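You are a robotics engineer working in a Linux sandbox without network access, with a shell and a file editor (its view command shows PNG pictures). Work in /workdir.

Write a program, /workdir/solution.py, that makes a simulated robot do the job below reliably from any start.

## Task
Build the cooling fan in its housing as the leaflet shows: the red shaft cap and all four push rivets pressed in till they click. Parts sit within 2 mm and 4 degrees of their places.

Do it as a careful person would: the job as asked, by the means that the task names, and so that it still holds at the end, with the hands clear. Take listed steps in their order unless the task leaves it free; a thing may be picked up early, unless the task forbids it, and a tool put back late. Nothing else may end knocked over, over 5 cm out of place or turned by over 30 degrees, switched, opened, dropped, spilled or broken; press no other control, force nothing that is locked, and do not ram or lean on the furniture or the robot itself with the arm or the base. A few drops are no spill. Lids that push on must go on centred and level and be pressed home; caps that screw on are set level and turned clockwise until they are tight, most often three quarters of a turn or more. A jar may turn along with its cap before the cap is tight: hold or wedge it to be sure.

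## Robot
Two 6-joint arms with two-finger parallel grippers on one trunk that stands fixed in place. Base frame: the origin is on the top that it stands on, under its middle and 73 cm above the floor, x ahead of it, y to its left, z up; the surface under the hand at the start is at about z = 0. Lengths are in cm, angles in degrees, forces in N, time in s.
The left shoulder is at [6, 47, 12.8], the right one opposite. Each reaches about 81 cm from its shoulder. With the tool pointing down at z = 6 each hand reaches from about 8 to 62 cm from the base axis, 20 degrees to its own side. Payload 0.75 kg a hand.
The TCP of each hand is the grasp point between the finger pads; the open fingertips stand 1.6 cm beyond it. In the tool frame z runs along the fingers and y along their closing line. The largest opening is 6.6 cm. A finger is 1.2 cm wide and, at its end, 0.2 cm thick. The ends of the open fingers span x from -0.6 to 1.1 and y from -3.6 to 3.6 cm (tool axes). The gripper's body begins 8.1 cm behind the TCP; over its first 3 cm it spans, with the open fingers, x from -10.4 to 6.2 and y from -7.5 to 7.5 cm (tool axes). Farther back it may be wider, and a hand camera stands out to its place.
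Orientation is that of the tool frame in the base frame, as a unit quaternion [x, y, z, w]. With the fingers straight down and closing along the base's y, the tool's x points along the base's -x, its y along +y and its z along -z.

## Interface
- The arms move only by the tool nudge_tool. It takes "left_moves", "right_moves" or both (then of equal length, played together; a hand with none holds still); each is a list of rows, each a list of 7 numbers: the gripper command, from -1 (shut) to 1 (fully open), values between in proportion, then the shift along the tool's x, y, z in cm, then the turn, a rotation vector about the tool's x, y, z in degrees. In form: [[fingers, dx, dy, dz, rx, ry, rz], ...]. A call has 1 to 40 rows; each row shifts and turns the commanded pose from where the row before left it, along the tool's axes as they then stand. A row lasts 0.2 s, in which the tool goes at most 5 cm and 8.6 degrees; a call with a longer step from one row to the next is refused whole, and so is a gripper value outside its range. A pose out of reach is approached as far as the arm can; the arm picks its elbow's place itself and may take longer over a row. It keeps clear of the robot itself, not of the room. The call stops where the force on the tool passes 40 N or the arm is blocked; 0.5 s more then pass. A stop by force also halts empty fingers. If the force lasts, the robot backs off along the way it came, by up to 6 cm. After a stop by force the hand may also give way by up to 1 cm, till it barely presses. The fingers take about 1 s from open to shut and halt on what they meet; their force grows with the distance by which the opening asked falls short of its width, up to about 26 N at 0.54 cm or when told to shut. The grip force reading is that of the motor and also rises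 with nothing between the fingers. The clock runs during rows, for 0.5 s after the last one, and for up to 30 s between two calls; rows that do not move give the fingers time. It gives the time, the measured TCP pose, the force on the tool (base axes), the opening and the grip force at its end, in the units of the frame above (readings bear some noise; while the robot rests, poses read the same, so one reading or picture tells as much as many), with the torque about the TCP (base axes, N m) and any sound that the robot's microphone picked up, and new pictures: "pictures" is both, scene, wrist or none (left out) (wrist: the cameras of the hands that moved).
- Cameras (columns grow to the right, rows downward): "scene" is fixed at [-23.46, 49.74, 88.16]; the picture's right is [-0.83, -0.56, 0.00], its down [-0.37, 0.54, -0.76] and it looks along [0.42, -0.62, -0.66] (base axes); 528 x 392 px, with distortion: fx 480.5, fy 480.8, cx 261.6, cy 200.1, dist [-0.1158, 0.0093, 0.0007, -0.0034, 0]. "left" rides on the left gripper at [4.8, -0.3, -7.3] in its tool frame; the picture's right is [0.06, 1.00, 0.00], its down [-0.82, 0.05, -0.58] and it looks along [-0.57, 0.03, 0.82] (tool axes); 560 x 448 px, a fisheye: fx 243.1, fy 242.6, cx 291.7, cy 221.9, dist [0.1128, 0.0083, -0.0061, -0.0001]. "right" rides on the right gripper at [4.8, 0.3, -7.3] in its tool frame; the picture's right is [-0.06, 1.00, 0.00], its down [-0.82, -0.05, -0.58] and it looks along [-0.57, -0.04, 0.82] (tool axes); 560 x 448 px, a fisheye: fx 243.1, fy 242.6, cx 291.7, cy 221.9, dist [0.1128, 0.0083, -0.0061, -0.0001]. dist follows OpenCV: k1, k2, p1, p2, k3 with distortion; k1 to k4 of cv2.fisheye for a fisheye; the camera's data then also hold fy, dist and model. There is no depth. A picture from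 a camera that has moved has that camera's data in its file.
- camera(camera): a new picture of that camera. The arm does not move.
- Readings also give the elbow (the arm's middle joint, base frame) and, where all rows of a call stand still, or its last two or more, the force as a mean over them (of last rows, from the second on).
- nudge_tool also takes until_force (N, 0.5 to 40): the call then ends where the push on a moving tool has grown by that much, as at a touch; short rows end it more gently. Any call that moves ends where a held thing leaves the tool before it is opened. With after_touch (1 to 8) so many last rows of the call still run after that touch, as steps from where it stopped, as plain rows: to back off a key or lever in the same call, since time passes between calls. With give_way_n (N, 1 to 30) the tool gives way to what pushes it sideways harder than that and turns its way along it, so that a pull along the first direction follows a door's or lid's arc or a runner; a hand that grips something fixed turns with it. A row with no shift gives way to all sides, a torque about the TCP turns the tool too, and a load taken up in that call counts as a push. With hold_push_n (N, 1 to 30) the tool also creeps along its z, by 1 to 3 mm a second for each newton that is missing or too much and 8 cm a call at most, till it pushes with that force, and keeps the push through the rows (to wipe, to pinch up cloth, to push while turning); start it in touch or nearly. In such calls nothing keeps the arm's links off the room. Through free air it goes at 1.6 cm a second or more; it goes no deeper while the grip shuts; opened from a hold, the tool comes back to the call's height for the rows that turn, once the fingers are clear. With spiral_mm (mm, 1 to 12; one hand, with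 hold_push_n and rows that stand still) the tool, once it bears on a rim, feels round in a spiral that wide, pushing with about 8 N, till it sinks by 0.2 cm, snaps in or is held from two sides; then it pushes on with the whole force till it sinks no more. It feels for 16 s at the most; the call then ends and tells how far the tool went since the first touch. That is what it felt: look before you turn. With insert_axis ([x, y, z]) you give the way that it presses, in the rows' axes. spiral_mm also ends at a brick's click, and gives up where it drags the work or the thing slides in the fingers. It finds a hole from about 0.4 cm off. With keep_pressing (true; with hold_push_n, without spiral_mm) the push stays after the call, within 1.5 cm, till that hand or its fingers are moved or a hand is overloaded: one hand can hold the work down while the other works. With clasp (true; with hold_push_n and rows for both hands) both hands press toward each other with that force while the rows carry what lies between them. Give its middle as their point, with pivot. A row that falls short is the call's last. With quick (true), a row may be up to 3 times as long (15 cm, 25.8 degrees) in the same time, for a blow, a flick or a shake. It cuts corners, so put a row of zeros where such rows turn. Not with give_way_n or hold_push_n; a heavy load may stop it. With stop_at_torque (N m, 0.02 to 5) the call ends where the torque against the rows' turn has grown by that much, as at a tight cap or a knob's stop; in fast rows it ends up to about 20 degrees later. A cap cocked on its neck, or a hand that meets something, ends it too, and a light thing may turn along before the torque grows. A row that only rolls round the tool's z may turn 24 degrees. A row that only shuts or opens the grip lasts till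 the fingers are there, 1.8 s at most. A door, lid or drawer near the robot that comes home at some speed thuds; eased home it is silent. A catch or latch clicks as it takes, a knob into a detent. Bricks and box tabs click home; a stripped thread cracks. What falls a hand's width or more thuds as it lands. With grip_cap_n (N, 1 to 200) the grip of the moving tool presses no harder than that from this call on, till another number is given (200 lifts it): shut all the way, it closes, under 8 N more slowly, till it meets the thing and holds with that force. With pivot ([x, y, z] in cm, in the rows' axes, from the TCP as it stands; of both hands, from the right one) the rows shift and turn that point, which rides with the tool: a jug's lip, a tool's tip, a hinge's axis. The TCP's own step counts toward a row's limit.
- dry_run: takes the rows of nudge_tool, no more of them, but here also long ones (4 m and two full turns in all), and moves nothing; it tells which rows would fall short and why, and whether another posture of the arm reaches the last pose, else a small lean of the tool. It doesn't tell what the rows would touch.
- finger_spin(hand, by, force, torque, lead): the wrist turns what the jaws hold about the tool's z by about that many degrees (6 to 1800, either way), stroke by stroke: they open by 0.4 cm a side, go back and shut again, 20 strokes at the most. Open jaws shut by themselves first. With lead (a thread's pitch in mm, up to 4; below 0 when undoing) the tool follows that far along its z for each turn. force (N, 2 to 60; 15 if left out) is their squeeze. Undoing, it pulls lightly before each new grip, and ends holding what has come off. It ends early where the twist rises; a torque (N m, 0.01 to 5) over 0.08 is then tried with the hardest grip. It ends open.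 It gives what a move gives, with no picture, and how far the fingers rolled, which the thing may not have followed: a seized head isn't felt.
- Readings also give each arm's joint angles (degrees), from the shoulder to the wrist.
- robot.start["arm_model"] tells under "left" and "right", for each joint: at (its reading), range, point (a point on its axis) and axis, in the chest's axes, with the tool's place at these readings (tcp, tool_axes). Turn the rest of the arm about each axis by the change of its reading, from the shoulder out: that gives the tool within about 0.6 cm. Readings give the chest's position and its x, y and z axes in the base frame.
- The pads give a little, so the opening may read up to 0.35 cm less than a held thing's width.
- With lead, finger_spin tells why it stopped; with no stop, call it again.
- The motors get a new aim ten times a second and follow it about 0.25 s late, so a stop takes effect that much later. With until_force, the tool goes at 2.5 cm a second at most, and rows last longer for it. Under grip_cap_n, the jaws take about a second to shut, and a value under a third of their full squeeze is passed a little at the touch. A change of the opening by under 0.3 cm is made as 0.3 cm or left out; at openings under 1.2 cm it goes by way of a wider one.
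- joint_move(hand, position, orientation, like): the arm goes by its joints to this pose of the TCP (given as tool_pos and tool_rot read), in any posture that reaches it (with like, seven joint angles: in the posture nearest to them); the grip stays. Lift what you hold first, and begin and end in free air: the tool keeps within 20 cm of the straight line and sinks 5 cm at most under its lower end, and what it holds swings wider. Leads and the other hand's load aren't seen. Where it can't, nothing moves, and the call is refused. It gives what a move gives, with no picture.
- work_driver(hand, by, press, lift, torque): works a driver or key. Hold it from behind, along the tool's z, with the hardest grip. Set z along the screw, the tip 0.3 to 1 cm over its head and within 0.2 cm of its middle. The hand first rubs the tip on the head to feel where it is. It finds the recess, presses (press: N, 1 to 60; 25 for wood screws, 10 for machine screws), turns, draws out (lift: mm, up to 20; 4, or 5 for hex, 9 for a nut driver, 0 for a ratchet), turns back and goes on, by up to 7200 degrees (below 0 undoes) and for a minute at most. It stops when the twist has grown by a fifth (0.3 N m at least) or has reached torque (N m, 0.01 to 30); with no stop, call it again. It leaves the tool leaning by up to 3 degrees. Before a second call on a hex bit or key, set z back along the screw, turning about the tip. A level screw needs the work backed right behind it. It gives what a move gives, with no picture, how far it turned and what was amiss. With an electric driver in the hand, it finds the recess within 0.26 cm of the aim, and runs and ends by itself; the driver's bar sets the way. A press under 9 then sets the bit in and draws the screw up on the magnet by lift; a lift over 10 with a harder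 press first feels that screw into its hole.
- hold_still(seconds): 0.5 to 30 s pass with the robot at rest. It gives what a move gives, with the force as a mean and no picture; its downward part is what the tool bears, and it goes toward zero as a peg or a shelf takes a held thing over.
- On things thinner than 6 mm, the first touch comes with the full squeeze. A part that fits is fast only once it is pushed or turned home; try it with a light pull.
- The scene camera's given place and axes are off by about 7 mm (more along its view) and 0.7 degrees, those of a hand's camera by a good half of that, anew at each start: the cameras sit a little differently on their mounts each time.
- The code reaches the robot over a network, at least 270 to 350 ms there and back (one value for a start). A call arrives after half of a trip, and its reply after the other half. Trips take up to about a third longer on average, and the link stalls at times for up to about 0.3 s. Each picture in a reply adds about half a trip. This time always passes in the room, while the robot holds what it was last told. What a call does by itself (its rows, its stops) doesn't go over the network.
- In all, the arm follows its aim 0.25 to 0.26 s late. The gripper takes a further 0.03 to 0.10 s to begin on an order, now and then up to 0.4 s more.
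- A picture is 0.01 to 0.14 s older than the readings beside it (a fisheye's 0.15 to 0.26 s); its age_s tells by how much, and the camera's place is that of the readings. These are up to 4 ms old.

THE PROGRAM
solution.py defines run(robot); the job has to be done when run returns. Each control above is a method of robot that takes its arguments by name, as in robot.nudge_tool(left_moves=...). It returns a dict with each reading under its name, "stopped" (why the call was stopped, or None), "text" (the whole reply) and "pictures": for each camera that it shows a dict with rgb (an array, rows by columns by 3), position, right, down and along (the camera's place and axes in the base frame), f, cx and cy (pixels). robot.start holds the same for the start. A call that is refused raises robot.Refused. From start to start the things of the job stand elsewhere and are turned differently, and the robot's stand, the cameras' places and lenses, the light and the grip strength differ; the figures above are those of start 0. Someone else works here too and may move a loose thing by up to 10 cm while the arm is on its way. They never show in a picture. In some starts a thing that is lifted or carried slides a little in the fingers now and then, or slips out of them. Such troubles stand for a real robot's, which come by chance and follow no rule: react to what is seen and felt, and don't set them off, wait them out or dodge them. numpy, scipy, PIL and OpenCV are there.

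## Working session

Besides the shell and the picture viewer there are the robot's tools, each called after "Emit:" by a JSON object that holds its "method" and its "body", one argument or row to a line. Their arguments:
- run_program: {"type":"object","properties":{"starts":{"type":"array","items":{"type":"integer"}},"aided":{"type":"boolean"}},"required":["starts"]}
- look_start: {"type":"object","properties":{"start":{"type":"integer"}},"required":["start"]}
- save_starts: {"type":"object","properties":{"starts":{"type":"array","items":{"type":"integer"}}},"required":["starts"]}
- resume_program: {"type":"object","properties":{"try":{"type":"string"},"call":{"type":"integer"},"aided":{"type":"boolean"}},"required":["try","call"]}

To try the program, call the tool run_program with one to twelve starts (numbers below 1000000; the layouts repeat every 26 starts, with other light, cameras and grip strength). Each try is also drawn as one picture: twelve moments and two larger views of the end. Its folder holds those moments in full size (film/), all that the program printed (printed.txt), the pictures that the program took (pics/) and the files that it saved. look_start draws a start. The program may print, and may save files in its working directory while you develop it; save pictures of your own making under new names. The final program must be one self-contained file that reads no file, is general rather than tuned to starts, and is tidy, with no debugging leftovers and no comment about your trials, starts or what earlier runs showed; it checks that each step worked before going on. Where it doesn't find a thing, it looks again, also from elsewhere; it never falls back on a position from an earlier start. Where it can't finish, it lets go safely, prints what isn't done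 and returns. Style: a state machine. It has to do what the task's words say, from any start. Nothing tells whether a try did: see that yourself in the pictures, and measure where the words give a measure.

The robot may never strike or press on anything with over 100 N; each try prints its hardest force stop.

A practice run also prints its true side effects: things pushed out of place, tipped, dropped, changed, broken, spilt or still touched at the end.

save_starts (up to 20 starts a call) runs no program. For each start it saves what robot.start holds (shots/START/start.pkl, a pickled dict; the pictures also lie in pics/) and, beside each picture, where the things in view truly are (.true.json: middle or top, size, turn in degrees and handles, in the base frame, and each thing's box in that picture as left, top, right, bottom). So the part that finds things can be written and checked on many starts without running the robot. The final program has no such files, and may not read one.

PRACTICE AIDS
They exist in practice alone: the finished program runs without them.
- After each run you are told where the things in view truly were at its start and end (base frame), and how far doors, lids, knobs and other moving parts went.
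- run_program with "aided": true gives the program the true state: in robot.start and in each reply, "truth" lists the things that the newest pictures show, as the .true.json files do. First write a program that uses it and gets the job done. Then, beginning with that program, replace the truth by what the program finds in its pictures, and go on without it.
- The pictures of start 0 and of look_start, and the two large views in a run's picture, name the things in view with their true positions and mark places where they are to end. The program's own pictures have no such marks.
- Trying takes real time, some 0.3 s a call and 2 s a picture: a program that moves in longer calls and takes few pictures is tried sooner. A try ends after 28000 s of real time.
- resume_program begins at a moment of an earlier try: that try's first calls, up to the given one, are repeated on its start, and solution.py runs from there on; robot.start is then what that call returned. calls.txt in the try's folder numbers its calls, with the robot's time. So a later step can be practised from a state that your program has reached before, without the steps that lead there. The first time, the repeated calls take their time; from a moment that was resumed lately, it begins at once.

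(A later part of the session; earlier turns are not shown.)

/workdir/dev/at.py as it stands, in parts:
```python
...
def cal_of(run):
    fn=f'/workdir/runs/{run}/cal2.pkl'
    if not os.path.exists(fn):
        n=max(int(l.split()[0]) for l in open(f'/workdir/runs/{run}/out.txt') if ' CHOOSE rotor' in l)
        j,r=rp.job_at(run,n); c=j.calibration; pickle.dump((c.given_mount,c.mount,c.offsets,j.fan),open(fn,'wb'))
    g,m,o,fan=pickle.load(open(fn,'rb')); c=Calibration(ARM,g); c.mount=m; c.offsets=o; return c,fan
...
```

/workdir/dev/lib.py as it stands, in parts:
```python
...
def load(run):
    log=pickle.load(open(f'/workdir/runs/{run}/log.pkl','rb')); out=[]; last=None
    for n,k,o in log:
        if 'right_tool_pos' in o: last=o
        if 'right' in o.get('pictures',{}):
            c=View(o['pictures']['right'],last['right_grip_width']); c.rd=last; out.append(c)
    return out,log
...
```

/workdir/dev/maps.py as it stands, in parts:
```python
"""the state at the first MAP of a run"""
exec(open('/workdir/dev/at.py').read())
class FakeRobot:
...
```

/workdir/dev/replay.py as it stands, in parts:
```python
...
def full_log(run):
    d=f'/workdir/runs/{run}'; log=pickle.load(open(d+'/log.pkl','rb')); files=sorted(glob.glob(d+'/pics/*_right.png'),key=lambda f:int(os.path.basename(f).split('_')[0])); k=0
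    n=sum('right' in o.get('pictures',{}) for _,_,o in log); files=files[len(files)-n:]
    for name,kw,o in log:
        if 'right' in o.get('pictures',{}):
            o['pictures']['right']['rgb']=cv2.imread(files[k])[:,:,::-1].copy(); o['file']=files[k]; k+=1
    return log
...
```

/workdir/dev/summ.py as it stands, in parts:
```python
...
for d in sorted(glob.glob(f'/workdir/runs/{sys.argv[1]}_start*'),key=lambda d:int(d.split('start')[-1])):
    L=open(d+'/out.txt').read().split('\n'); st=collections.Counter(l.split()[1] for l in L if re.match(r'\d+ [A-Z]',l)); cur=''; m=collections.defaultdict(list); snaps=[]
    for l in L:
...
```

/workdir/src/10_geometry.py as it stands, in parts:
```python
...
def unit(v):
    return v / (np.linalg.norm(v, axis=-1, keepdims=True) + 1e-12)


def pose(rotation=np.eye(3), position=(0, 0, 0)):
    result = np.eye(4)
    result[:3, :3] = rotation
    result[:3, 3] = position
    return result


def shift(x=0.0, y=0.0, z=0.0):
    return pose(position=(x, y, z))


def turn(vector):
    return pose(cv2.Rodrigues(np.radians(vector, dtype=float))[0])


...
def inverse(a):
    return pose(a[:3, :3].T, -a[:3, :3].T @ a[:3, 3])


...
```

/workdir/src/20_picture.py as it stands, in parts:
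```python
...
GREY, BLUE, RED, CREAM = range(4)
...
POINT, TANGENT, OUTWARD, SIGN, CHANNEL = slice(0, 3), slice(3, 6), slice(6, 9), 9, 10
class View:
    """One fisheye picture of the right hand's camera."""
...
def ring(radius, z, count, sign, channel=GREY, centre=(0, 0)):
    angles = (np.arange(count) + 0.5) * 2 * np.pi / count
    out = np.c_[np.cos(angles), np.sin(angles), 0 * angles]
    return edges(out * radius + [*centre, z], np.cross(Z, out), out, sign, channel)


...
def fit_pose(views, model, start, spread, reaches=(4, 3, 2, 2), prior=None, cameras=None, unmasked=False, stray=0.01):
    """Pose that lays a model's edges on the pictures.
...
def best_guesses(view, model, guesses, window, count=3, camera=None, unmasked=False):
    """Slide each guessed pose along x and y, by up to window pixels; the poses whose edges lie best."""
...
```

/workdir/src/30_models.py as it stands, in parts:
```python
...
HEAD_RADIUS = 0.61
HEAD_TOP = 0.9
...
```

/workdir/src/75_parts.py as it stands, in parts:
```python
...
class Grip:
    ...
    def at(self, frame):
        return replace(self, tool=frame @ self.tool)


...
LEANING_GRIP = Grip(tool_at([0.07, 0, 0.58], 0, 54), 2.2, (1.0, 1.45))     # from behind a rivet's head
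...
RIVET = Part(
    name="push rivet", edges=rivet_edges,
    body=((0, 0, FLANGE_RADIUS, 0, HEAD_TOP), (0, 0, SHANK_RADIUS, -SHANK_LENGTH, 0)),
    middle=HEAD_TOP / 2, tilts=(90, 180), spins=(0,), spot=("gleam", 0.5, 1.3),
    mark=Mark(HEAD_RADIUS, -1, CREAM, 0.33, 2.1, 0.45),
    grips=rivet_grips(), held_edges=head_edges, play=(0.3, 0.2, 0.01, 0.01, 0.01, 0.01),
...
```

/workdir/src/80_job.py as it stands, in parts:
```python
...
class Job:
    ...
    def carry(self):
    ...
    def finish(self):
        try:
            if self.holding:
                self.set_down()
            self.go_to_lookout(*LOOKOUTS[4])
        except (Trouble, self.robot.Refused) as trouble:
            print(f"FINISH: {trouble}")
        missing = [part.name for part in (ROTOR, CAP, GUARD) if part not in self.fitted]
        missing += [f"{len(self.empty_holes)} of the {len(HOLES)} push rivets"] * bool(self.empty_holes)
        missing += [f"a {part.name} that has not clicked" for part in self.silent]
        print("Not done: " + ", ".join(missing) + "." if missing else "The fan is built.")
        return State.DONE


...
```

View /workdir/pics/a.png

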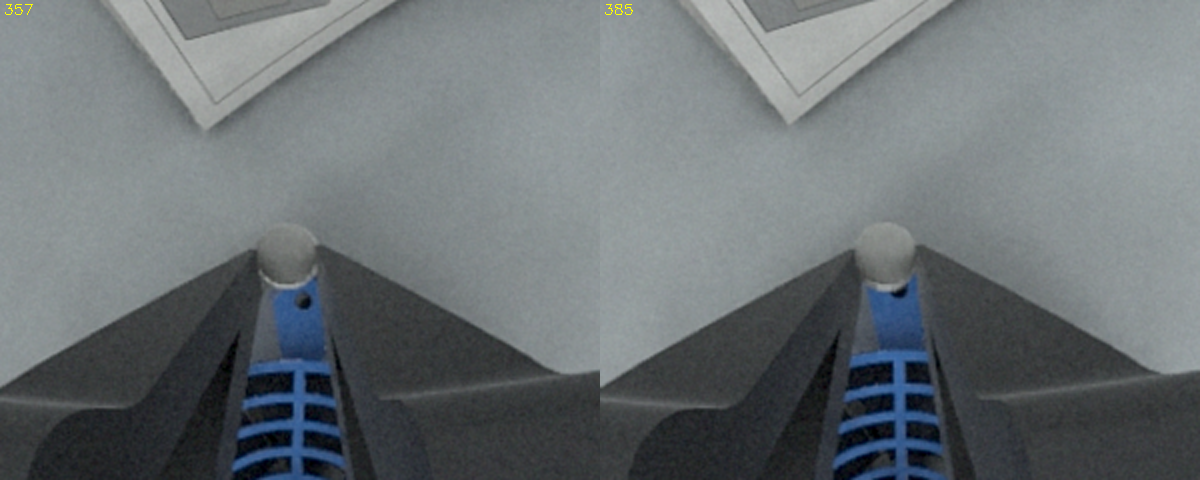

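```bash
cd /workdir && cat src/20_picture.py
```

```text
# ---------------------------------------------------------------------------
# Pictures, and fitting edge models to them
# ---------------------------------------------------------------------------

GREY, BLUE, RED, CREAM = range(4)
CHANNEL_MIX = np.array([[1 / 3, 1 / 3, 1 / 3], [-1, 0, 1], [1, -1, 0], [2.0, -0.5, -0.5]], np.float32)
POINT, TANGENT, OUTWARD, SIGN, CHANNEL = slice(0, 3), slice(3, 6), slice(6, 9), 9, 10


class View:
    """One fisheye picture of the right hand's camera."""

    def __init__(self, picture, opening):
        self.rgb = np.asarray(picture["rgb"])
        self.focal = np.array([picture["f"], picture["fy"]])
        self.centre = np.array([picture["cx"], picture["cy"]])
        self.distortion = np.asarray(picture["dist"])
        axes = np.column_stack([picture["right"], picture["down"], picture["along"]])
        self.read_pose = pose(Rotation.from_matrix(axes).as_matrix(), picture["position"])
        self.opening = opening
        self.camera = self.read_pose
        self.size = np.array(self.rgb.shape[1::-1])
        rows, columns = np.indices(self.rgb.shape[:2])
        radius = np.hypot(columns - self.centre[0], rows - self.centre[1])
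        self.blind = (radius > 1.15 * self.focal[0]) | (rows < 3) | (rows >= self.size[1] - 3)
        self.blind |= (columns < 3) | (columns >= self.size[0] - 3)
        self.hidden = self.blind.copy()
        self.colour = self._balanced(~self.blind & (rows < 0.45 * self.size[1]))
        self.channels = np.moveaxis(self.colour @ CHANNEL_MIX.T, -1, 0).copy()
        self.channels[CREAM] -= 4 * np.maximum(-self.channels[BLUE] - 0.3 * self.channels[GREY], 0)

    def _balanced(self, region):
        """The picture scaled so that its plain grey surfaces read (1, 1, 1)."""
        colour = cv2.GaussianBlur(self.rgb.astype(np.float32), (0, 0), 0.7)
        sample = colour[region][::5]
        level = sample.mean(1)
        plain = np.ptp(sample, axis=1) < 0.35 * level
        if plain.sum() > 200:
            sample, level = sample[plain], level[plain]
        return colour / np.maximum(np.median(sample[level >= np.median(level)], axis=0), 1)

    def pixels(self, points):
        """Picture positions of points given in the camera's frame."""
        aside = np.hypot(points[..., 0], points[..., 1]) + 1e-9
        angle = np.arctan2(aside, points[..., 2])
        bent = angle * np.polyval(np.r_[self.distortion[3::-1], 1], np.minimum(angle, 1.5) ** 2)
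        return points[..., :2] * (bent / aside)[..., None] * self.focal + self.centre

    def project(self, points):
        return self.pixels(carry(inverse(self.camera), points))

    def indices(self, pixels):
        index = np.clip(np.round(pixels), 0, self.size - 1).astype(int)
        return index[..., 1], index[..., 0]

    def sees(self, points):
        return ~self.hidden[self.indices(self.project(points))]

    def cover(self, pixels, margin=3):
        """Mark a polygon of the picture as hidden."""
        mask = np.zeros(self.hidden.shape, np.uint8)
        outline = [np.round(pixels).astype(np.int32)]
        cv2.fillPoly(mask, outline, 1)
        cv2.polylines(mask, outline, True, 1, 2 * margin + 1)
        self.hidden = self.hidden | (mask > 0)

    def plan(self, grid):
        """The colours at a grid of points, and which of the points are in sight."""
        pixels = self.project(grid).astype(np.float32)
        colour = cv2.remap(self.colour, pixels[..., 0], pixels[..., 1], cv2.INTER_LINEAR)
        return colour, ~self.hidden[self.indices(pixels)]


def edges(points, tangents, outwards, sign, channel):
    """Edge samples. sign: +1 where the channel rises outward, -1 where it falls, 0 for either."""
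    count = len(points)
    return np.c_[points, np.broadcast_to(tangents, (count, 3)), np.broadcast_to(outwards, (count, 3)),
                 np.full(count, sign), np.full(count, channel)]


def ring(radius, z, count, sign, channel=GREY, centre=(0, 0)):
    angles = (np.arange(count) + 0.5) * 2 * np.pi / count
    out = np.c_[np.cos(angles), np.sin(angles), 0 * angles]
    return edges(out * radius + [*centre, z], np.cross(Z, out), out, sign, channel)


def segment(start, end, outward, count, sign, channel=GREY):
    start, end = np.asarray(start, float), np.asarray(end, float)
    along = (np.arange(count)[:, None] + 0.5) / count
    return edges(start + (end - start) * along, unit(end - start), outward, sign, channel)


def moved(model, a):
    rotation = a[:3, :3].T
    return np.c_[carry(a, model[:, POINT]), model[:, TANGENT] @ rotation, model[:, OUTWARD] @ rotation, model[:, SIGN:]]


def fourfold(*parts):
    return np.vstack([moved(np.vstack(parts), turn(Z * 90 * k)) for k in range(4)])


def traced(view, model, mask):
    """Pixels and outward normals of edges given in the camera's frame, and which are in sight."""
    at = view.pixels(model[:, POINT])
    along = unit(view.pixels(model[:, POINT] + 0.01 * model[:, TANGENT]) - at)
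    normal = along[:, ::-1] * [1, -1]
    outward = view.pixels(model[:, POINT] + 0.01 * model[:, OUTWARD]) - at
    normal *= np.where((normal * outward).sum(1) < 0, -1, 1)[:, None]
    return at, normal, ~mask[view.indices(at)]


def profiles(view, model, at, normal, offsets):
    """Contrast across each edge, in its expected sense, at the offsets along its normal."""
    spread = normal[:, ::-1] * [1, -1]
    step = offsets[1] - offsets[0]
    wider = np.r_[offsets[0] - step, offsets, offsets[-1] + step]
    where = (at[:, None, None] + normal[:, None, None] * wider[None, :, None, None]
             + spread[:, None, None] * np.array([-1.0, 0.0, 1.0])[None, None, :, None])
    channel = np.broadcast_to(model[:, CHANNEL, None, None], where.shape[:-1])
    values = ndimage.map_coordinates(view.channels, [channel, where[..., 1], where[..., 0]], order=1, mode="nearest")
    level = ndimage.map_coordinates(view.channels[GREY], [at[:, 1], at[:, 0]], order=1, mode="nearest")
    values = values.mean(2)
    slope = (values[:, 2:] - values[:, :-2]) / (2 * step) / (0.3 + 0.7 * level[:, None])
    return np.where(model[:, SIGN, None] == 0, np.abs(slope), slope * model[:, SIGN, None])


def edge_offsets(view, model, at, normal, reach):
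    """Distance in pixels from each edge sample to its match in the picture, and the match's contrast."""
    offsets = np.arange(-reach - 0.5, reach + 0.51, 0.5)
    slope = profiles(view, model, at, normal, offsets)
    before, here, after = slope[:, :-2], slope[:, 1:-1], slope[:, 2:]
    appeal = np.where((here > before) & (here >= after), np.sqrt(np.maximum(here, 0)), 0)
    best = (appeal * np.exp(-0.5 * (offsets[1:-1] / reach) ** 2)).argmax(1)
    pick = np.arange(len(model)), best
    bend = np.minimum(before[pick] - 2 * here[pick] + after[pick], -1e-9)
    fine = np.clip(0.25 * (before[pick] - after[pick]) / bend, -0.25, 0.25)
    return offsets[1:-1][best] + fine, appeal[pick] ** 2


class Fit:
    """A fitted pose, how well the picture fixes it, and how many of the edges in sight agree."""

    def __init__(self, where, information, matched, in_sight):
        self.pose = where
        self.information = information
        self.matched = matched
        self.missed = in_sight - matched
        self.share = matched / max(in_sight, 1)
        self.merit = matched * self.share

    def good(self, share, matched):
        return self.share >= share and self.matched >= matched


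def best_fit(fits):
    return max(fits, key=lambda fit: fit.merit)


def fit_pose(views, model, start, spread, reaches=(4, 3, 2, 2), prior=None, cameras=None, unmasked=False, stray=0.01):
    """Pose that lays a model's edges on the pictures.

    model(view, eye) gives the edges in sight from the point eye of its own frame; spread is how far the
    pose is expected to lie from prior (x, y, z, and turns about them); cameras replaces the views' poses;
    stray is by how many pixels each picture may disagree with the others.
    """
    prior = start if prior is None else prior
    cameras = cameras or [view.camera for view in views]
    stiffness = np.diag(1 / np.r_[spread, np.full(2 * len(views), stray)] ** 2)
    where, strays = start, np.zeros((len(views), 2))
    for reach in reaches:
        rows, misses, trust = [], [], []
        for view, camera, own, off in zip(views, cameras, np.eye(len(views)), strays):
            local = inverse(camera) @ where
            seen = moved(model(view, inverse(local)[:3, 3]), local)
            at, normal, clear = traced(view, seen, view.blind if unmasked else view.hidden)
            seen, at, normal = seen[clear], at[clear], normal[clear]
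            miss, contrast = edge_offsets(view, seen, at + off, normal, reach)
            pull = np.stack([((view.pixels(seen[:, POINT] + 0.01 * axis) - at) * normal).sum(1) / 0.01
                             for axis in (X, Y, Z)], 1) @ camera[:3, :3].T
            lever = carry(camera, seen[:, POINT]) - where[:3, 3]
            rows.append(np.c_[pull, np.radians(np.cross(lever, pull)), np.kron(own, normal)])
            misses.append(miss)
            trust.append(np.clip((contrast - 0.008) / 0.03, 0, 1))
        rows, misses, trust = np.vstack(rows), np.concatenate(misses), np.concatenate(trust)
        step, drawback = np.zeros(len(stiffness)), stiffness @ np.r_[difference(where, prior), strays.ravel()]
        for scale in (0.6 * reach, 0.4 * reach, 0.3 * reach, 0.3 * reach):
            weights = trust / (1 + ((misses - rows @ step) / scale) ** 2) ** 2 / 0.5
            information = rows.T @ (rows * weights[:, None])
            step = np.linalg.solve(information + stiffness, rows.T @ (weights * misses) - drawback)
        where, strays = displaced(where, step[:6]), strays + step[6:].reshape(-1, 2)
    matched = np.sum((trust > 0.15) & (np.abs(misses - rows @ step) < 0.8))
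    return Fit(where, information[:6, :6], int(matched), len(misses))


def best_guesses(view, model, guesses, window, count=3, camera=None, unmasked=False):
    """Slide each guessed pose along x and y, by up to window pixels; the poses whose edges lie best."""
    camera = view.camera if camera is None else camera
    smooth = [cv2.GaussianBlur(channel, (0, 0), 1.0) for channel in view.channels]
    scale = 1 / (0.3 + 0.7 * smooth[GREY])
    slopes = np.array([np.stack(np.gradient(channel)[::-1], -1) * scale[..., None] for channel in smooth])
    mask = view.blind if unmasked else view.hidden
    steps = np.arange(-window, window + 0.1, 1.0 if window <= 8 else 2.0)
    slides = np.stack(np.meshgrid(steps, steps), -1).reshape(-1, 2)
    found = []
    for guess in guesses:
        local = inverse(camera) @ guess
        seen = moved(model(view, inverse(local)[:3, 3]), local)
        at, normal, _ = traced(view, seen, mask)
        index = view.indices(at + slides[:, None])
        slope = (slopes[(seen[:, CHANNEL].astype(int),) + index] * normal).sum(-1)
        slope = np.where(seen[:, SIGN] == 0, 0.5 * np.abs(slope), slope * seen[:, SIGN])
        scores = (np.tanh(slope / 0.04) * ~mask[index]).sum(1) / np.sqrt(len(seen))
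        middle = seen[:, POINT].mean(0)
        rate = np.stack([view.pixels(middle + 0.01 * axis) - view.pixels(middle) for axis in camera[:2, :3]], 1) / 0.01
        found.append((scores.max(), shift(*np.linalg.solve(rate, slides[scores.argmax()])) @ guess))
    return [guess for _, guess in sorted(found, key=lambda item: -item[0])[:count]]
```

```bash
cd /workdir && grep -n "def head_edges" -B30 -A25 src/30_models.py; cat dev/at.py dev/rp.py
```

```text
185-
186-CAP_RIMS = np.vstack([rim(CAP_RADIUS - 0.01, 0.02, 32, -1, -1, RED),
187-                      rim(CAP_RADIUS - 0.03, CAP_TOP - 0.03, 32, 1, -1, RED)])
188-CAP_BORE = ring(0.42, 0, 20, 1, RED)
189-
190-
191-def cap_edges(view, eye):
192-    outline = CAP_RIMS[~screened(CAP_RIMS, eye, [(CAP_RADIUS - 0.02, 0.02, CAP_TOP - 0.03)], 1)]
193-    sides = flanks(eye, (CAP_RADIUS, 0.1), (CAP_RADIUS, CAP_TOP - 0.1), 4, -1, RED)
194-    return np.vstack([outline, sides, CAP_BORE] if unit(eye)[2] < -0.3 else [outline, sides])
195-
196-
197-RIVET_BODY = [(FLANGE_RADIUS, 0, FLANGE_TOP), (HEAD_RADIUS - 0.03, 0, HEAD_TOP - 0.04), (SHANK_RADIUS, -0.87, 0)]
198-FLANGE_UNDERSIDE = rim(FLANGE_RADIUS, 0, 24, -1, 0, CREAM)
199-HEAD_RIMS = np.vstack([rim(FLANGE_RADIUS, FLANGE_TOP, 24, 1, -1, CREAM),
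200-                       rim(HEAD_RADIUS - 0.03, HEAD_TOP - 0.04, 24, 1, -1, CREAM)])
201-
202-
203-def rivet_edges(view, eye):
204-    sides = np.vstack([flanks(eye, (HEAD_RADIUS, FLANGE_TOP + 0.05), (HEAD_RADIUS, HEAD_TOP - 0.1), 5, -1, CREAM),
205-                       flanks(eye, (SHANK_RADIUS, -0.87), (SHANK_RADIUS, -0.05), 6, -1, CREAM),
206-                       flanks(eye, (0.08, -SHANK_LENGTH), (SHANK_RADIUS, -0.87), 3, -1, CREAM)])
207-    sides[screened(sides, eye, RIVET_BODY[:1], 1), SIGN] = 0        # against the flange, the shank may look darker
208-    return np.vstack([FLANGE_UNDERSIDE[~screened(FLANGE_UNDERSIDE, eye, RIVET_BODY, float(eye[2] > -1.5))],
209-                      HEAD_RIMS[~screened(HEAD_RIMS, eye, RIVET_BODY, 1)], sides[~screened(sides, eye, RIVET_BODY)]])
210-
211-
212-HEAD_FACE = ring(HEAD_RADIUS - 0.03, HEAD_TOP - 0.03, 40, -1)
213-
214-
215:def head_edges(view, eye):
216-    """The far rim of an upright rivet's head, which stands out against whatever is behind it."""
217-    return HEAD_FACE[HEAD_FACE[:, OUTWARD] @ unit(eye * [1, 1, 0]) < 0.3]
"""pictures of a run with the calibration of that run"""
exec(open('/workdir/dev/lib.py').read())
import rp
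def cal_of(run):
    fn=f'/workdir/runs/{run}/cal2.pkl'
    if not os.path.exists(fn):
        n=max(int(l.split()[0]) for l in open(f'/workdir/runs/{run}/out.txt') if ' CHOOSE rotor' in l)
        j,r=rp.job_at(run,n); c=j.calibration; pickle.dump((c.given_mount,c.mount,c.offsets,j.fan),open(fn,'wb'))
    g,m,o,fan=pickle.load(open(fn,'rb')); c=Calibration(ARM,g); c.mount=m; c.offsets=o; return c,fan
_L={}
def view_at(run,call):
    if run not in _L: _L.clear(); _L[run]=full_log(run)
    o=_L[run][call][2]; return cal_of(run)[0].place(View(o['pictures']['right'],o['right_grip_width']))
def sights(run):
    import re
    for l in open(f'/workdir/runs/{run}/out.txt'):
        m=re.match(r'  search (\d+) rivet_edges (\d+) ([\d.]+) at \[(.*?)\] tilt (\d+)',l)
        if m: yield int(m[1]),float(m[3]),np.array(m[4].split(),float),int(m[5])
"""replay a run with the solution it used up to a call; gives the Job"""
import sys,os; sys.path.insert(0,'/workdir/dev')
os.environ.setdefault('OMP_NUM_THREADS','1'); os.environ.setdefault('OPENBLAS_NUM_THREADS','1')
from replay import *
def job_at(run,until,src=None):
    code=open(src or f'/workdir/runs/{run}/solution.py').read().split('# ---- development only')[0]
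    import types; m=types.ModuleType('sol'); sys.modules['sol']=m; exec(compile(code,'sol','exec'),m.__dict__); m.print=lambda *a:None
    r=Replay(run,until); j=m.Job(r)
    try: j.run()
    except End: pass
    return j,r
```

```bash
cd /workdir && cat dev/lib.py | head -40; ls runs/*/cal2.pkl | wc -l; cat > /tmp/heads.py <<'E'
exec(open('/workdir/dev/at.py').read())
import re,glob
data=[]
for d in sorted(glob.glob('/workdir/runs/02[0-4]_*')):
    run=d.split('/')[-1]; cur=''
    try: txt=open(d+'/out.txt').read().split('\n')
    except: continue
    calls=[]
    for l in txt:
        if re.match(r'\d+ [A-Z]',l): cur=l
        if l.startswith('  held') and 'push rivet' in cur and float(l.split()[-1])>.9: calls.append(int(l.split()[1]))
    if not calls: continue
    try:
        c=cal_of(run)[0]; L=full_log(run)
        for n in calls:
            o=L[n][2]; data.append((run,n,o['pictures']['right'],o['right_grip_width'],c.mount))
    except Exception as e: print(run,repr(e))
pickle.dump(data,open('/tmp/heads.pkl','wb')); print(len(data))
E
time python /tmp/heads.py
```

```text
import glob,pickle,os,json,time,sys
os.environ.setdefault('OMP_NUM_THREADS','1'); os.environ.setdefault('OPENBLAS_NUM_THREADS','1')
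exec(''.join(open(f).read() for f in sorted(glob.glob('/workdir/src/[0-8]*.py'))))
np.set_printoptions(precision=2,suppress=True,linewidth=170)
def rpose(o,h='right'): return pose(Rotation.from_quat(o[h+'_tool_rot']).as_matrix(),o[h+'_tool_pos'])
def load(run):
    log=pickle.load(open(f'/workdir/runs/{run}/log.pkl','rb')); out=[]; last=None
    for n,k,o in log:
        if 'right_tool_pos' in o: last=o
        if 'right' in o.get('pictures',{}):
            c=View(o['pictures']['right'],last['right_grip_width']); c.rd=last; out.append(c)
    return out,log
def overlay(view,model,where,camera=None,sc=2,half=None,gamma=.75,txt=''):
    local=inverse(view.camera if camera is None else camera)@where; E=moved(model(view,inverse(local)[:3,3]),local); at,n,ok=traced(view,E,view.hidden)
    miss,con=edge_offsets(view,E,at,n,2)
    im=cv2.resize((255*np.clip(view.rgb[:,:,::-1]/255.,0,1)**gamma).astype(np.uint8),None,fx=sc,fy=sc,interpolation=cv2.INTER_CUBIC)
    for u,o,m,c in zip(at,ok,miss,con):
        x,y=np.round((u+.5)*sc-1).astype(int)
        if 0<=x<im.shape[1] and 0<=y<im.shape[0]: im[y:y+2,x:x+2]=(0,255,255) if not o else (0,255,0) if abs(m)<.8 and c>.0125 else (0,0,255)
    if half:
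        c=(at.min(0)+at.max(0))/2*sc; h=int(half*sc); im=np.pad(im,((h,h),(h,h),(0,0))); x,y=np.clip(c.astype(int),0,np.array(im.shape[1::-1])-2*h); im=im[y:y+2*h,x:x+2*h].copy()
    cv2.putText(im,txt,(3,12),0,.45,(0,255,255),1)
    return im
def sheet(ims,cols,fn='/tmp/a.png'):
    h=max(i.shape[0] for i in ims);w=max(i.shape[1] for i in ims)
    ims=[np.pad(i,((0,h-i.shape[0]),(0,w-i.shape[1]),(0,0))) for i in ims]
    while len(ims)%cols: ims.append(np.zeros_like(ims[0]))
    cv2.imwrite(fn,np.vstack([np.hstack(ims[i:i+cols]) for i in range(0,len(ims),cols)]))
ARM=Arm([6,-47,12.8])
def cal0():
    g,m,o=pickle.load(open('/workdir/dev/cal_006_start0.pkl','rb')); c=Calibration(ARM,g); c.mount=m; c.offsets=o; return c
def byname(run,cal):
    views,_=load(run); names=sorted(f[-13:-10] for f in glob.glob(f'/workdir/runs/{run}/pics/*_right.png'))
    return {n:cal.place(v) for n,v in zip(names,views)}
def shapefit(views,make,p0,where,sd,spread=(1,1,.05,.1,.1,5),reaches=(5,4,3,2,2,2),own=(.04,.04,.04,.1,.1,.1),signs=True):
    """joint fit of shape parameters p, a common pose and small per-view corrections"""
    p=np.array(p0,float); n=len(p); x=np.r_[p,np.zeros(6+6*len(views))]
    def local(x,i): return inverse(views[i].camera)@displaced(displaced(where,x[n:n+6]),x[n+6+6*i:n+12+6*i])
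    for reach in reaches:
        data=[]
25
021_start38 FileNotFoundError(2, 'No such file or directory')
309
real	6m4.046s
user	5m57.663s
sys	0m5.579s
```

```bash
cd /workdir && cat > /tmp/heads2.py <<'E'
exec(open('/workdir/dev/lib.py').read())
data=pickle.load(open('/tmp/heads.pkl','rb'))
held0=inverse(LEANING_GRIP.tool)@RIVET.rest; held0=shift(y=-carry(held0,Z*RIVET.middle)[1])@held0
def mk(sign,ch):
    F=ring(HEAD_RADIUS-0.03,HEAD_TOP-0.03,40,sign,ch)
    return lambda view,eye: F[F[:,OUTWARD]@unit(eye*[1,1,0])<0.3]
models={'g-':mk(-1,GREY),'g0':mk(0,GREY),'c-':mk(-1,CREAM),'c0':mk(0,CREAM)}
def fit(view,mount,model,held):
    axes=shift(*held[:3,3])@turn(Y*np.degrees(np.arctan2(held[0,2],held[2,2])))
    camera,expected=inverse(axes)@mount,inverse(axes)@held
    starts=[expected,*best_guesses(view,model,[expected],12,3,camera,True)]
    f=max((fit_pose([view],model,s,RIVET.play,(4,3,2,2),expected,[camera],True) for s in starts),key=lambda f:f.matched)
    return f
R={k:[] for k in models}
for run,n,p,w,m in data:
    v=View(p,w)
    for k,mod in models.items():
        f=fit(v,m,mod,held0); R[k].append((f.share,*f.pose[:2,3]))
R={k:np.array(v) for k,v in R.items()}
for k,v in R.items(): print(k,np.percentile(v[:,0],[0,1,5,25,50]),'dev from g-',np.percentile(np.linalg.norm(v[:,1:]-R['g-'][:,1:],axis=1),[50,90,97,100]))
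for i,(run,n,*_) in enumerate(data):
    if min(R[k][i,0] for k in ('g-','g0'))<.7 or np.linalg.norm(R['g0'][i,1:]-R['g-'][i,1:])>.04: print(run,n,*[(k,R[k][i]) for k in R])
E
time python /tmp/heads2.py | cut -c1-220 | sed 's/array//g'
```

```text
g- [0.38 0.5  0.56 0.71 0.83] dev from g- [0. 0. 0. 0.]
g0 [0.42 0.54 0.62 0.75 0.83] dev from g- [0.   0.01 0.11 0.26]
c- [0.46 0.52 0.58 0.71 0.83] dev from g- [0.   0.02 0.07 0.28]
c0 [0.52 0.58 0.67 0.75 0.83] dev from g- [0.   0.02 0.04 0.3 ]
020_start2 190 ('g-', ([ 0.67, -0.04, -0.06])) ('g0', ([ 0.67, -0.04, -0.06])) ('c-', ([ 0.71, -0.05, -0.06])) ('c0', ([ 0.71, -0.05, -0.06]))
020_start2 196 ('g-', ([ 0.62, -0.03, -0.06])) ('g0', ([ 0.62, -0.03, -0.06])) ('c-', ([ 0.67, -0.04, -0.05])) ('c0', ([ 0.67, -0.04, -0.05]))
020_start2 226 ('g-', ([ 0.58, -0.2 , -0.  ])) ('g0', ([ 0.67, -0.2 ,  0.02])) ('c-', ([ 0.54, -0.18, -0.04])) ('c0', ([ 0.67, -0.2 ,  0.  ]))
020_start2 228 ('g-', ([ 0.62, -0.19, -0.  ])) ('g0', ([ 0.71, -0.2 ,  0.01])) ('c-', ([ 0.67, -0.19, -0.  ])) ('c0', ([ 0.71, -0.2 ,  0.01]))
020_start2 275 ('g-', ([ 0.62,  0.07, -0.08])) ('g0', ([0.62, 0.07, 0.  ])) ('c-', ([ 0.71,  0.07, -0.08])) ('c0', ([ 0.71,  0.07, -0.08]))
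020_start2 359 ('g-', ([ 0.67, -0.18,  0.03])) ('g0', ([ 0.54, -0.04, -0.03])) ('c-', ([ 0.71, -0.19,  0.02])) ('c0', ([ 0.71, -0.19,  0.02]))
020_start3 324 ('g-', ([ 0.62,  0.01, -0.  ])) ('g0', ([ 0.62,  0.02, -0.01])) ('c-', ([0.67, 0.01, 0.  ])) ('c0', ([0.71, 0.01, 0.  ]))
020_start5 286 ('g-', ([ 0.61, -0.  , -0.07])) ('g0', ([ 0.74, -0.  , -0.07])) ('c-', ([ 0.61, -0.01, -0.06])) ('c0', ([ 0.61, -0.  , -0.07]))
020_start5 291 ('g-', ([ 0.65, -0.  , -0.06])) ('g0', ([ 0.78, -0.  , -0.06])) ('c-', ([ 0.74, -0.  , -0.06])) ('c0', ([ 0.83,  0.  , -0.07]))
020_start5 479 ('g-', ([ 0.58,  0.06, -0.03])) ('g0', ([ 0.62,  0.06, -0.04])) ('c-', ([ 0.71,  0.06, -0.03])) ('c0', ([ 0.71,  0.06, -0.04]))
020_start9 369 ('g-', ([ 0.67, -0.11, -0.03])) ('g0', ([ 0.67, -0.11, -0.03])) ('c-', ([ 0.67, -0.1 , -0.02])) ('c0', ([ 0.67, -0.1 , -0.02]))
020_start9 375 ('g-', ([ 0.62, -0.1 , -0.02])) ('g0', ([ 0.62, -0.1 , -0.02])) ('c-', ([ 0.71, -0.1 , -0.01])) ('c0', ([ 0.79, -0.1 , -0.01]))
020_start9 576 ('g-', ([ 0.67,  0.1 , -0.03])) ('g0', ([ 0.67,  0.1 , -0.03])) ('c-', ([ 0.71,  0.1 , -0.02])) ('c0', ([ 0.71,  0.1 , -0.02]))
021_start34 383 ('g-', ([ 0.62, -0.05,  0.04])) ('g0', ([ 0.62, -0.05,  0.04])) ('c-', ([ 0.67, -0.06,  0.04])) ('c0', ([ 0.67, -0.06,  0.04]))
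021_start36 211 ('g-', ([ 0.67, -0.01, -0.08])) ('g0', ([ 0.75, -0.01, -0.08])) ('c-', ([ 0.75, -0.01, -0.07])) ('c0', ([ 0.79, -0.01, -0.07]))
021_start36 352 ('g-', ([ 0.58, -0.09, -0.02])) ('g0', ([ 0.58, -0.09, -0.02])) ('c-', ([ 0.62, -0.09, -0.02])) ('c0', ([ 0.62, -0.09, -0.02]))
021_start41 368 ('g-', ([ 0.62, -0.  , -0.06])) ('g0', ([ 0.62, -0.  , -0.06])) ('c-', ([ 0.71, -0.  , -0.05])) ('c0', ([ 0.71, -0.  , -0.05]))
021_start41 374 ('g-', ([ 0.67, -0.01, -0.04])) ('g0', ([ 0.67, -0.01, -0.04])) ('c-', ([ 0.67, -0.01, -0.03])) ('c0', ([ 0.67, -0.01, -0.03]))
021_start41 469 ('g-', ([ 0.58,  0.07, -0.07])) ('g0', ([ 0.58,  0.07, -0.07])) ('c-', ([ 0.58,  0.07, -0.05])) ('c0', ([ 0.58,  0.07, -0.05]))
021_start46 201 ('g-', ([ 0.67,  0.14, -0.09])) ('g0', ([0.65, 0.15, 0.02])) ('c-', ([0.46, 0.14, 0.01])) ('c0', ([0.67, 0.14, 0.01]))
021_start46 206 ('g-', ([ 0.54,  0.16, -0.09])) ('g0', ([0.61, 0.14, 0.01])) ('c-', ([0.62, 0.14, 0.07])) ('c0', ([0.67, 0.14, 0.01]))
021_start46 213 ('g-', ([0.38, 0.14, 0.01])) ('g0', ([0.61, 0.14, 0.02])) ('c-', ([0.5 , 0.12, 0.08])) ('c0', ([0.52, 0.15, 0.02]))
021_start46 215 ('g-', ([ 0.58,  0.16, -0.09])) ('g0', ([0.67, 0.15, 0.02])) ('c-', ([ 0.58,  0.17, -0.09])) ('c0', ([0.67, 0.14, 0.01]))
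021_start46 332 ('g-', ([0.54, 0.07, 0.07])) ('g0', ([0.58, 0.07, 0.07])) ('c-', ([0.71, 0.08, 0.04])) ('c0', ([0.75, 0.08, 0.04]))
021_start46 334 ('g-', ([0.5 , 0.06, 0.06])) ('g0', ([0.62, 0.04, 0.07])) ('c-', ([ 0.54,  0.09, -0.03])) ('c0', ([0.62, 0.05, 0.07]))
021_start47 303 ('g-', ([ 0.67, -0.1 ,  0.01])) ('g0', ([ 0.71, -0.11,  0.01])) ('c-', ([ 0.67, -0.11,  0.01])) ('c0', ([ 0.67, -0.11,  0.01]))
021_start49 266 ('g-', ([ 0.67, -0.05,  0.02])) ('g0', ([ 0.67, -0.05,  0.02])) ('c-', ([ 0.83, -0.08,  0.03])) ('c0', ([ 0.83, -0.08,  0.03]))
021_start51 295 ('g-', ([ 0.58, -0.02, -0.08])) ('g0', ([ 0.71, -0.04,  0.06])) ('c-', ([ 0.71, -0.02, -0.07])) ('c0', ([ 0.79, -0.01, -0.08]))
021_start51 406 ('g-', ([0.62, 0.05, 0.04])) ('g0', ([0.88, 0.05, 0.02])) ('c-', ([0.67, 0.04, 0.04])) ('c0', ([0.88, 0.04, 0.03]))
021_start51 413 ('g-', ([0.58, 0.04, 0.  ])) ('g0', ([0.62, 0.04, 0.01])) ('c-', ([0.58, 0.04, 0.01])) ('c0', ([0.71, 0.04, 0.02]))
022_start59 353 ('g-', ([0.58, 0.18, 0.08])) ('g0', ([0.67, 0.19, 0.06])) ('c-', ([0.67, 0.19, 0.07])) ('c0', ([0.67, 0.19, 0.06]))
022_start59 357 ('g-', ([0.54, 0.17, 0.02])) ('g0', ([0.62, 0.2 , 0.07])) ('c-', ([0.54, 0.18, 0.02])) ('c0', ([0.67, 0.18, 0.02]))
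022_start60 202 ('g-', ([ 0.67, -0.14, -0.  ])) ('g0', ([ 0.65, -0.04, -0.03])) ('c-', ([ 0.48, -0.07, -0.03])) ('c0', ([ 0.52, -0.03, -0.03]))
022_start60 205 ('g-', ([ 0.67, -0.14, -0.  ])) ('g0', ([ 0.88, -0.14,  0.  ])) ('c-', ([ 0.57, -0.12, -0.08])) ('c0', ([ 0.75, -0.14,  0.  ]))
022_start64 240 ('g-', ([ 0.67, -0.01,  0.01])) ('g0', ([ 0.67, -0.01,  0.01])) ('c-', ([ 0.67, -0.01,  0.01])) ('c0', ([ 0.67, -0.01,  0.01]))
022_start68 290 ('g-', ([0.46, 0.03, 0.06])) ('g0', ([0.61, 0.03, 0.04])) ('c-', ([ 0.67,  0.02, -0.05])) ('c0', ([0.7 , 0.03, 0.04]))
022_start68 295 ('g-', ([ 0.62,  0.03, -0.04])) ('g0', ([ 0.71,  0.03, -0.04])) ('c-', ([ 0.67,  0.03, -0.03])) ('c0', ([ 0.71,  0.03, -0.04]))
022_start68 374 ('g-', ([ 0.5 , -0.16,  0.  ])) ('g0', ([0.61, 0.1 , 0.04])) ('c-', ([0.58, 0.11, 0.09])) ('c0', ([0.7 , 0.1 , 0.04]))
022_start68 381 ('g-', ([0.54, 0.1 , 0.07])) ('g0', ([0.7 , 0.1 , 0.05])) ('c-', ([0.52, 0.1 , 0.06])) ('c0', ([0.65, 0.1 , 0.04]))
022_start68 441 ('g-', ([ 0.62,  0.01, -0.05])) ('g0', ([ 0.79,  0.01, -0.05])) ('c-', ([ 0.62,  0.  , -0.02])) ('c0', ([ 0.88, -0.01, -0.04]))
022_start68 456 ('g-', ([ 0.67,  0.01, -0.04])) ('g0', ([ 0.75,  0.01, -0.05])) ('c-', ([ 0.67,  0.01, -0.02])) ('c0', ([ 0.75,  0.01, -0.04]))
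022_start68 492 ('g-', ([0.58, 0.07, 0.07])) ('g0', ([0.62, 0.07, 0.07])) ('c-', ([0.62, 0.06, 0.07])) ('c0', ([0.65, 0.07, 0.03]))
022_start68 498 ('g-', ([0.65, 0.07, 0.05])) ('g0', ([0.65, 0.07, 0.03])) ('c-', ([0.61, 0.07, 0.06])) ('c0', ([0.78, 0.07, 0.03]))
022_start69 281 ('g-', ([ 0.62, -0.04, -0.03])) ('g0', ([ 0.62, -0.04, -0.03])) ('c-', ([ 0.67, -0.05, -0.02])) ('c0', ([ 0.67, -0.05, -0.02]))
022_start69 287 ('g-', ([ 0.67, -0.04, -0.02])) ('g0', ([ 0.67, -0.04, -0.02])) ('c-', ([ 0.71, -0.04, -0.02])) ('c0', ([ 0.79, -0.05, -0.  ]))
022_start73 201 ('g-', ([ 0.5 , -0.03, -0.06])) ('g0', ([ 0.75, -0.03, -0.06])) ('c-', ([ 0.58, -0.03, -0.06])) ('c0', ([ 0.71, -0.03, -0.07]))
022_start73 206 ('g-', ([ 0.67, -0.03, -0.04])) ('g0', ([ 0.88, -0.03, -0.05])) ('c-', ([ 0.67, -0.03, -0.03])) ('c0', ([ 0.75, -0.03, -0.04]))
023_start36 360 ('g-', ([ 0.67, -0.06,  0.05])) ('g0', ([ 0.71, -0.06,  0.05])) ('c-', ([ 0.62, -0.06,  0.04])) ('c0', ([ 0.71, -0.06,  0.04]))
023_start36 367 ('g-', ([ 0.58, -0.05, -0.01])) ('g0', ([ 0.58, -0.05, -0.01])) ('c-', ([ 0.71, -0.04, -0.02])) ('c0', ([ 0.71, -0.04, -0.02]))
023_start6 375 ('g-', ([ 0.58,  0.06, -0.04])) ('g0', ([ 0.58,  0.07, -0.03])) ('c-', ([ 0.62,  0.07, -0.04])) ('c0', ([ 0.67,  0.07, -0.03]))
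023_start6 382 ('g-', ([ 0.62,  0.07, -0.01])) ('g0', ([ 0.62,  0.07, -0.01])) ('c-', ([ 0.79,  0.07, -0.01])) ('c0', ([ 0.79,  0.07, -0.01]))
023_start73 243 ('g-', ([ 0.58, -0.11, -0.04])) ('g0', ([ 0.67, -0.11, -0.04])) ('c-', ([ 0.58, -0.11, -0.04])) ('c0', ([ 0.67, -0.12, -0.03]))
023_start73 248 ('g-', ([ 0.67, -0.11, -0.04])) ('g0', ([ 0.75, -0.11, -0.04])) ('c-', ([ 0.71, -0.11, -0.04])) ('c0', ([ 0.71, -0.11, -0.04]))
024_start6 331 ('g-', ([0.62, 0.09, 0.11])) ('g0', ([0.75, 0.21, 0.05])) ('c-', ([0.61, 0.1 , 0.09])) ('c0', ([0.62, 0.38, 0.05]))
024_start6 336 ('g-', ([0.52, 0.14, 0.09])) ('g0', ([0.75, 0.22, 0.05])) ('c-', ([0.61, 0.14, 0.09])) ('c0', ([0.65, 0.15, 0.08]))
024_start73 266 ('g-', ([ 0.67, -0.09, -0.02])) ('g0', ([ 0.67, -0.09, -0.02])) ('c-', ([ 0.67, -0.07, -0.03])) ('c0', ([ 0.67, -0.07, -0.03]))
024_start88 321 ('g-', ([ 0.67, -0.17,  0.03])) ('g0', ([ 0.62, -0.03,  0.01])) ('c-', ([ 0.79, -0.16,  0.02])) ('c0', ([ 0.79, -0.16,  0.02]))
024_start88 323 ('g-', ([ 0.75, -0.16,  0.03])) ('g0', ([ 0.62, -0.03,  0.04])) ('c-', ([ 0.96, -0.15,  0.02])) ('c0', ([ 0.96, -0.15,  0.02]))
024_start88 334 ('g-', ([ 0.75, -0.16,  0.03])) ('g0', ([ 0.58, -0.03,  0.03])) ('c-', ([ 0.92, -0.16,  0.03])) ('c0', ([ 0.92, -0.16,  0.03]))
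024_start88 335 ('g-', ([ 0.75, -0.16,  0.03])) ('g0', ([ 0.5 , -0.02,  0.  ])) ('c-', ([ 0.92, -0.16,  0.02])) ('c0', ([ 0.92, -0.16,  0.02]))
024_start90 254 ('g-', ([ 0.58, -0.12,  0.01])) ('g0', ([ 0.67, -0.02, -0.02])) ('c-', ([ 0.62, -0.12, -0.  ])) ('c0', ([ 0.62, -0.12, -0.  ]))
024_start93 228 ('g-', ([ 0.62,  0.05, -0.01])) ('g0', ([ 0.62,  0.05, -0.01])) ('c-', ([ 0.67, -0.01, -0.  ])) ('c0', ([ 0.67, -0.01, -0.  ]))
024_start93 383 ('g-', ([ 0.52,  0.08, -0.07])) ('g0', ([ 0.61,  0.07, -0.03])) ('c-', ([0.58, 0.1 , 0.1 ])) ('c0', ([ 0.71,  0.08, -0.05]))
024_start93 390 ('g-', ([0.58, 0.08, 0.01])) ('g0', ([0.79, 0.08, 0.  ])) ('c-', ([0.67, 0.08, 0.03])) ('c0', ([0.75, 0.08, 0.02]))
024_start93 400 ('g-', ([0.62, 0.03, 0.07])) ('g0', ([0.75, 0.03, 0.02])) ('c-', ([0.71, 0.03, 0.07])) ('c0', ([0.79, 0.02, 0.06]))
024_start93 407 ('g-', ([0.58, 0.02, 0.03])) ('g0', ([0.75, 0.03, 0.01])) ('c-', ([0.67, 0.02, 0.05])) ('c0', ([0.79, 0.03, 0.02]))
024_start93 417 ('g-', ([ 0.58, -0.04,  0.05])) ('g0', ([ 0.79, -0.04,  0.02])) ('c-', ([ 0.62, -0.04,  0.04])) ('c0', ([ 0.83, -0.04,  0.03]))
024_start93 424 ('g-', ([ 0.62, -0.04,  0.05])) ('g0', ([ 0.83, -0.03,  0.02])) ('c-', ([ 0.71, -0.04,  0.04])) ('c0', ([ 0.83, -0.04,  0.02]))
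024_start93 616 ('g-', ([0.5 , 0.04, 0.05])) ('g0', ([0.71, 0.04, 0.05])) ('c-', ([0.58, 0.04, 0.05])) ('c0', ([0.67, 0.04, 0.05]))
024_start93 621 ('g-', ([ 0.54,  0.03, -0.01])) ('g0', ([ 0.79,  0.04, -0.05])) ('c-', ([ 0.67,  0.03, -0.03])) ('c0', ([ 0.71,  0.03, -0.03]))
024_start94 329 ('g-', ([ 0.67, -0.18,  0.02])) ('g0', ([ 0.79, -0.18,  0.02])) ('c-', ([ 0.62, -0.17, -0.03])) ('c0', ([ 0.67, -0.19,  0.02]))
024_start94 418 ('g-', ([ 0.75, -0.19,  0.  ])) ('g0', ([ 0.67, -0.08, -0.01])) ('c-', ([ 0.79, -0.19,  0.  ])) ('c0', ([ 0.83, -0.2 ,  0.  ]))
024_start94 563 ('g-', ([ 0.58, -0.06, -0.02])) ('g0', ([ 0.71, -0.06, -0.01])) ('c-', ([ 0.58, -0.06, -0.01])) ('c0', ([ 0.67, -0.06, -0.01]))
024_start94 567 ('g-', ([ 0.58, -0.06,  0.  ])) ('g0', ([ 0.62, -0.06,  0.01])) ('c-', ([ 0.58, -0.06,  0.  ])) ('c0', ([ 0.62, -0.06,  0.01]))
024_start96 245 ('g-', ([ 0.42, -0.04,  0.  ])) ('g0', ([ 0.42, -0.04,  0.  ])) ('c-', ([ 0.67, -0.04,  0.03])) ('c0', ([ 0.67, -0.04,  0.03]))
024_start96 252 ('g-', ([ 0.52, -0.03, -0.01])) ('g0', ([ 0.52, -0.03, -0.01])) ('c-', ([ 0.7 , -0.02, -0.  ])) ('c0', ([ 0.7 , -0.02, -0.  ]))
024_start96 357 ('g-', ([ 0.54, -0.2 ,  0.04])) ('g0', ([ 0.62, -0.12,  0.05])) ('c-', ([ 0.61, -0.39,  0.07])) ('c0', ([ 0.58, -0.1 ,  0.03]))
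real	0m22.097s
user	0m21.375s
sys	0m0.496s
```

```bash
cd /workdir && cat > /tmp/heads3.py <<'E'
src=open('/tmp/heads2.py').read().split('R={k')[0]; exec(src)
def mix(*ms): return lambda v,e: np.vstack([m(v,e) for m in ms])
models['g-c0']=mix(models['g-'],models['c0']); models['c-c0']=mix(models['c-'],models['c0']); models['c-g0']=mix(models['c-'],models['g0'])
R={k:[] for k in models}
for run,n,p,w,m in data:
    v=View(p,w)
    for k,mod in models.items():
        f=fit(v,m,mod,held0); R[k].append((f.share,*f.pose[:2,3]))
R={k:np.array(v) for k,v in R.items()}
pairs=[i for i in range(len(data)-1) if data[i][0]==data[i+1][0] and data[i+1][1]-data[i][1]<9]
med=np.median([R[k][:,1:] for k in R],axis=0)
np.set_printoptions(precision=3)
for k,v in R.items():
    d=np.linalg.norm(v[pairs,1:]-v[np.array(pairs)+1,1:],axis=1); e=np.linalg.norm(v[:,1:]-med,axis=1)
    print(k,'share',np.percentile(v[:,0],[0,1,5,25]),'pair',np.percentile(d,[50,75,90,97,100]),(d>.07).sum(),'vs median',(e>.07).sum(),e.max().round(2))
E
time python /tmp/heads3.py
```

```text
g- share [0.375 0.5   0.558 0.708] pair [0.004 0.01  0.025 0.071 0.266] 5 vs median 4 0.26
g0 share [0.417 0.545 0.625 0.75 ] pair [0.004 0.008 0.025 0.085 0.119] 6 vs median 13 0.15
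c- share [0.458 0.523 0.583 0.708] pair [0.005 0.014 0.034 0.063 0.174] 2 vs median 6 0.19
c0 share [0.522 0.583 0.667 0.75 ] pair [0.005 0.012 0.031 0.065 0.234] 5 vs median 3 0.29
g-c0 share [0.438 0.523 0.604 0.75 ] pair [0.004 0.01  0.03  0.071 0.105] 6 vs median 2 0.1
c-c0 share [0.435 0.563 0.604 0.75 ] pair [0.005 0.013 0.032 0.063 0.087] 2 vs median 3 0.11
c-g0 share [0.458 0.583 0.625 0.75 ] pair [0.004 0.01  0.027 0.076 0.108] 6 vs median 2 0.13
real	0m36.451s
user	0m35.646s
sys	0m0.527s
```

```bash
cd /workdir && grep -c "" /dev/null; grep -n "pop" runs/*/out.txt | cut -c1-170 | head -20; for r in 020_start2 022_start59; do grep -n "def press_until_click" -A12 runs/$r/solution.py; grep -n "    def release" -A9 runs/$r/solution.py;  grep -n "    def press(" -A6 runs/$r/solution.py; done; grep -n "^FLANGE_RADIUS\|^HEAD_\|^SHANK\|^EAR\|^HOUSING\|^LIP\|^RIVET_SEAT\|^CAP_\|^TIP" src/*.py
```

```text
0
runs/016_start6/out.txt:173:  bear 0 [-0.1   0.01  0.74] [-0.4, 2.1, -0.9] heard: pop
runs/016_start6/out.txt:264:  bear 0 [-0.03  0.01  0.15] [-1.0, -1.6, 1.6] heard: pop
runs/020_start9/out.txt:384:  bear 0 [-0.11 -0.12  0.05] [4.7, 1.6, 3.2] heard: pop
runs/021_start36/out.txt:339:  bear 0 [0.07 0.08 0.1 ] [-0.4, -1.9, 5.3] heard: pop
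runs/022_start73/out.txt:295:  bear 0 [0.14 0.07 0.18] [-0.4, -1.3, 5.7] heard: pop
1618:    def press_until_click(self, point, forces):
1619-        start = self.hand.aim
1620-        for force in forces:
1621-            if self.clicked:
1622-                break
1623-            self.hand.bear(start, force, point)
1624-        self.hand.bear(start, 0, point)
1625-
1626-    # ----- looking -----
1627-
1628-    def look_wide(self):
1629-        if self.hand.opening != FULL_OPENING:
1630-            self.hand.grip(FULL_OPENING)
1974:    def release(self):
1975-        self.hand.grip(self.part.release)
1976-        self.held = None
1977-        self.lift()
1978-        return State.CHECK
1979-
1980-    def check(self):
1981-        view = self.hand.look()
1982-        fit = self.fit_fan(view, outer_edges if self.part is GUARD else self.fan_edges)
1983-        if fit.good(0.5, 25):
1970:    def press(self):
1971-        self.press_until_click(self.nose, (3, 6, 9, 12, 15, 19, 23))
1972-        return State.RELEASE
1973-
1974-    def release(self):
1975-        self.hand.grip(self.part.release)
1976-        self.held = None
1648:    def press_until_click(self, point, forces):
1649-        start = self.hand.aim
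1650-        for force in forces:
1651-            if self.clicked:
1652-                break
1653-            self.hand.bear(start, force, point)
1654-        self.hand.bear(start, 0, point)
1655-
1656-    # ----- looking -----
1657-
1658-    def look_wide(self):
1659-        if self.hand.opening != FULL_OPENING:
1660-            self.hand.grip(FULL_OPENING)
2010:    def release(self):
2011-        self.hand.grip(self.part.release)
2012-        self.held = None
2013-        self.lift()
2014-        return State.CHECK
2015-
2016-    def check(self):
2017-        view = self.hand.look()
2018-        fit = self.fit_fan(view, outer_edges if self.part is GUARD else self.fan_edges)
2019-        if fit.good(0.5, 25):
2006:    def press(self):
2007-        self.press_until_click(self.nose, (3, 6, 9, 12, 15, 19, 23))
2008-        return State.RELEASE
2009-
2010-    def release(self):
2011-        self.hand.grip(self.part.release)
2012-        self.held = None
src/10_geometry.py:105:TIP = np.array([0.305, 0.0, 1.61])          # middle of the fingertips' end edge, tool frame
src/10_geometry.py:106:TIP_HALF_WIDTH = 0.5
src/10_geometry.py:107:TIP_THICKNESS = 0.176
src/30_models.py:7:HOUSING_HALF = 6.2
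src/30_models.py:8:HOUSING_TOP = 3.77
src/30_models.py:13:CAP_SEAT = 3.55
src/30_models.py:15:RIVET_SEAT = 4.05
src/30_models.py:25:EAR_TOP = 0.55
src/30_models.py:29:CAP_RADIUS = 0.8
src/30_models.py:30:CAP_TOP = 1.1
src/30_models.py:32:FLANGE_RADIUS = 0.66
src/30_models.py:34:HEAD_RADIUS = 0.61
src/30_models.py:35:HEAD_TOP = 0.9
src/30_models.py:36:SHANK_RADIUS = 0.225
src/30_models.py:37:SHANK_LENGTH = 1.18
src/30_models.py:108:HOUSING_SIDES = fourfold(segment([HOUSING_HALF, -4.3, HOUSING_TOP], [HOUSING_HALF, 4.3, HOUSING_TOP], X, 18, 0))
src/30_models.py:109:HOUSING_HOLES = fourfold(ring(0.21, HOUSING_TOP, 10, 1, centre=(HOLE_OFFSET, HOLE_OFFSET)))
src/30_models.py:110:HOUSING_FEET = fourfold(segment([HOUSING_HALF, -5.6, 0], [HOUSING_HALF, 5.6, 0], X, 14, 0))
src/30_models.py:167:EAR_EDGES = ear_outlines()
src/30_models.py:186:CAP_RIMS = np.vstack([rim(CAP_RADIUS - 0.01, 0.02, 32, -1, -1, RED),
src/30_models.py:188:CAP_BORE = ring(0.42, 0, 20, 1, RED)
src/30_models.py:199:HEAD_RIMS = np.vstack([rim(FLANGE_RADIUS, FLANGE_TOP, 24, 1, -1, CREAM),
src/30_models.py:212:HEAD_FACE = ring(HEAD_RADIUS - 0.03, HEAD_TOP - 0.03, 40, -1)
```

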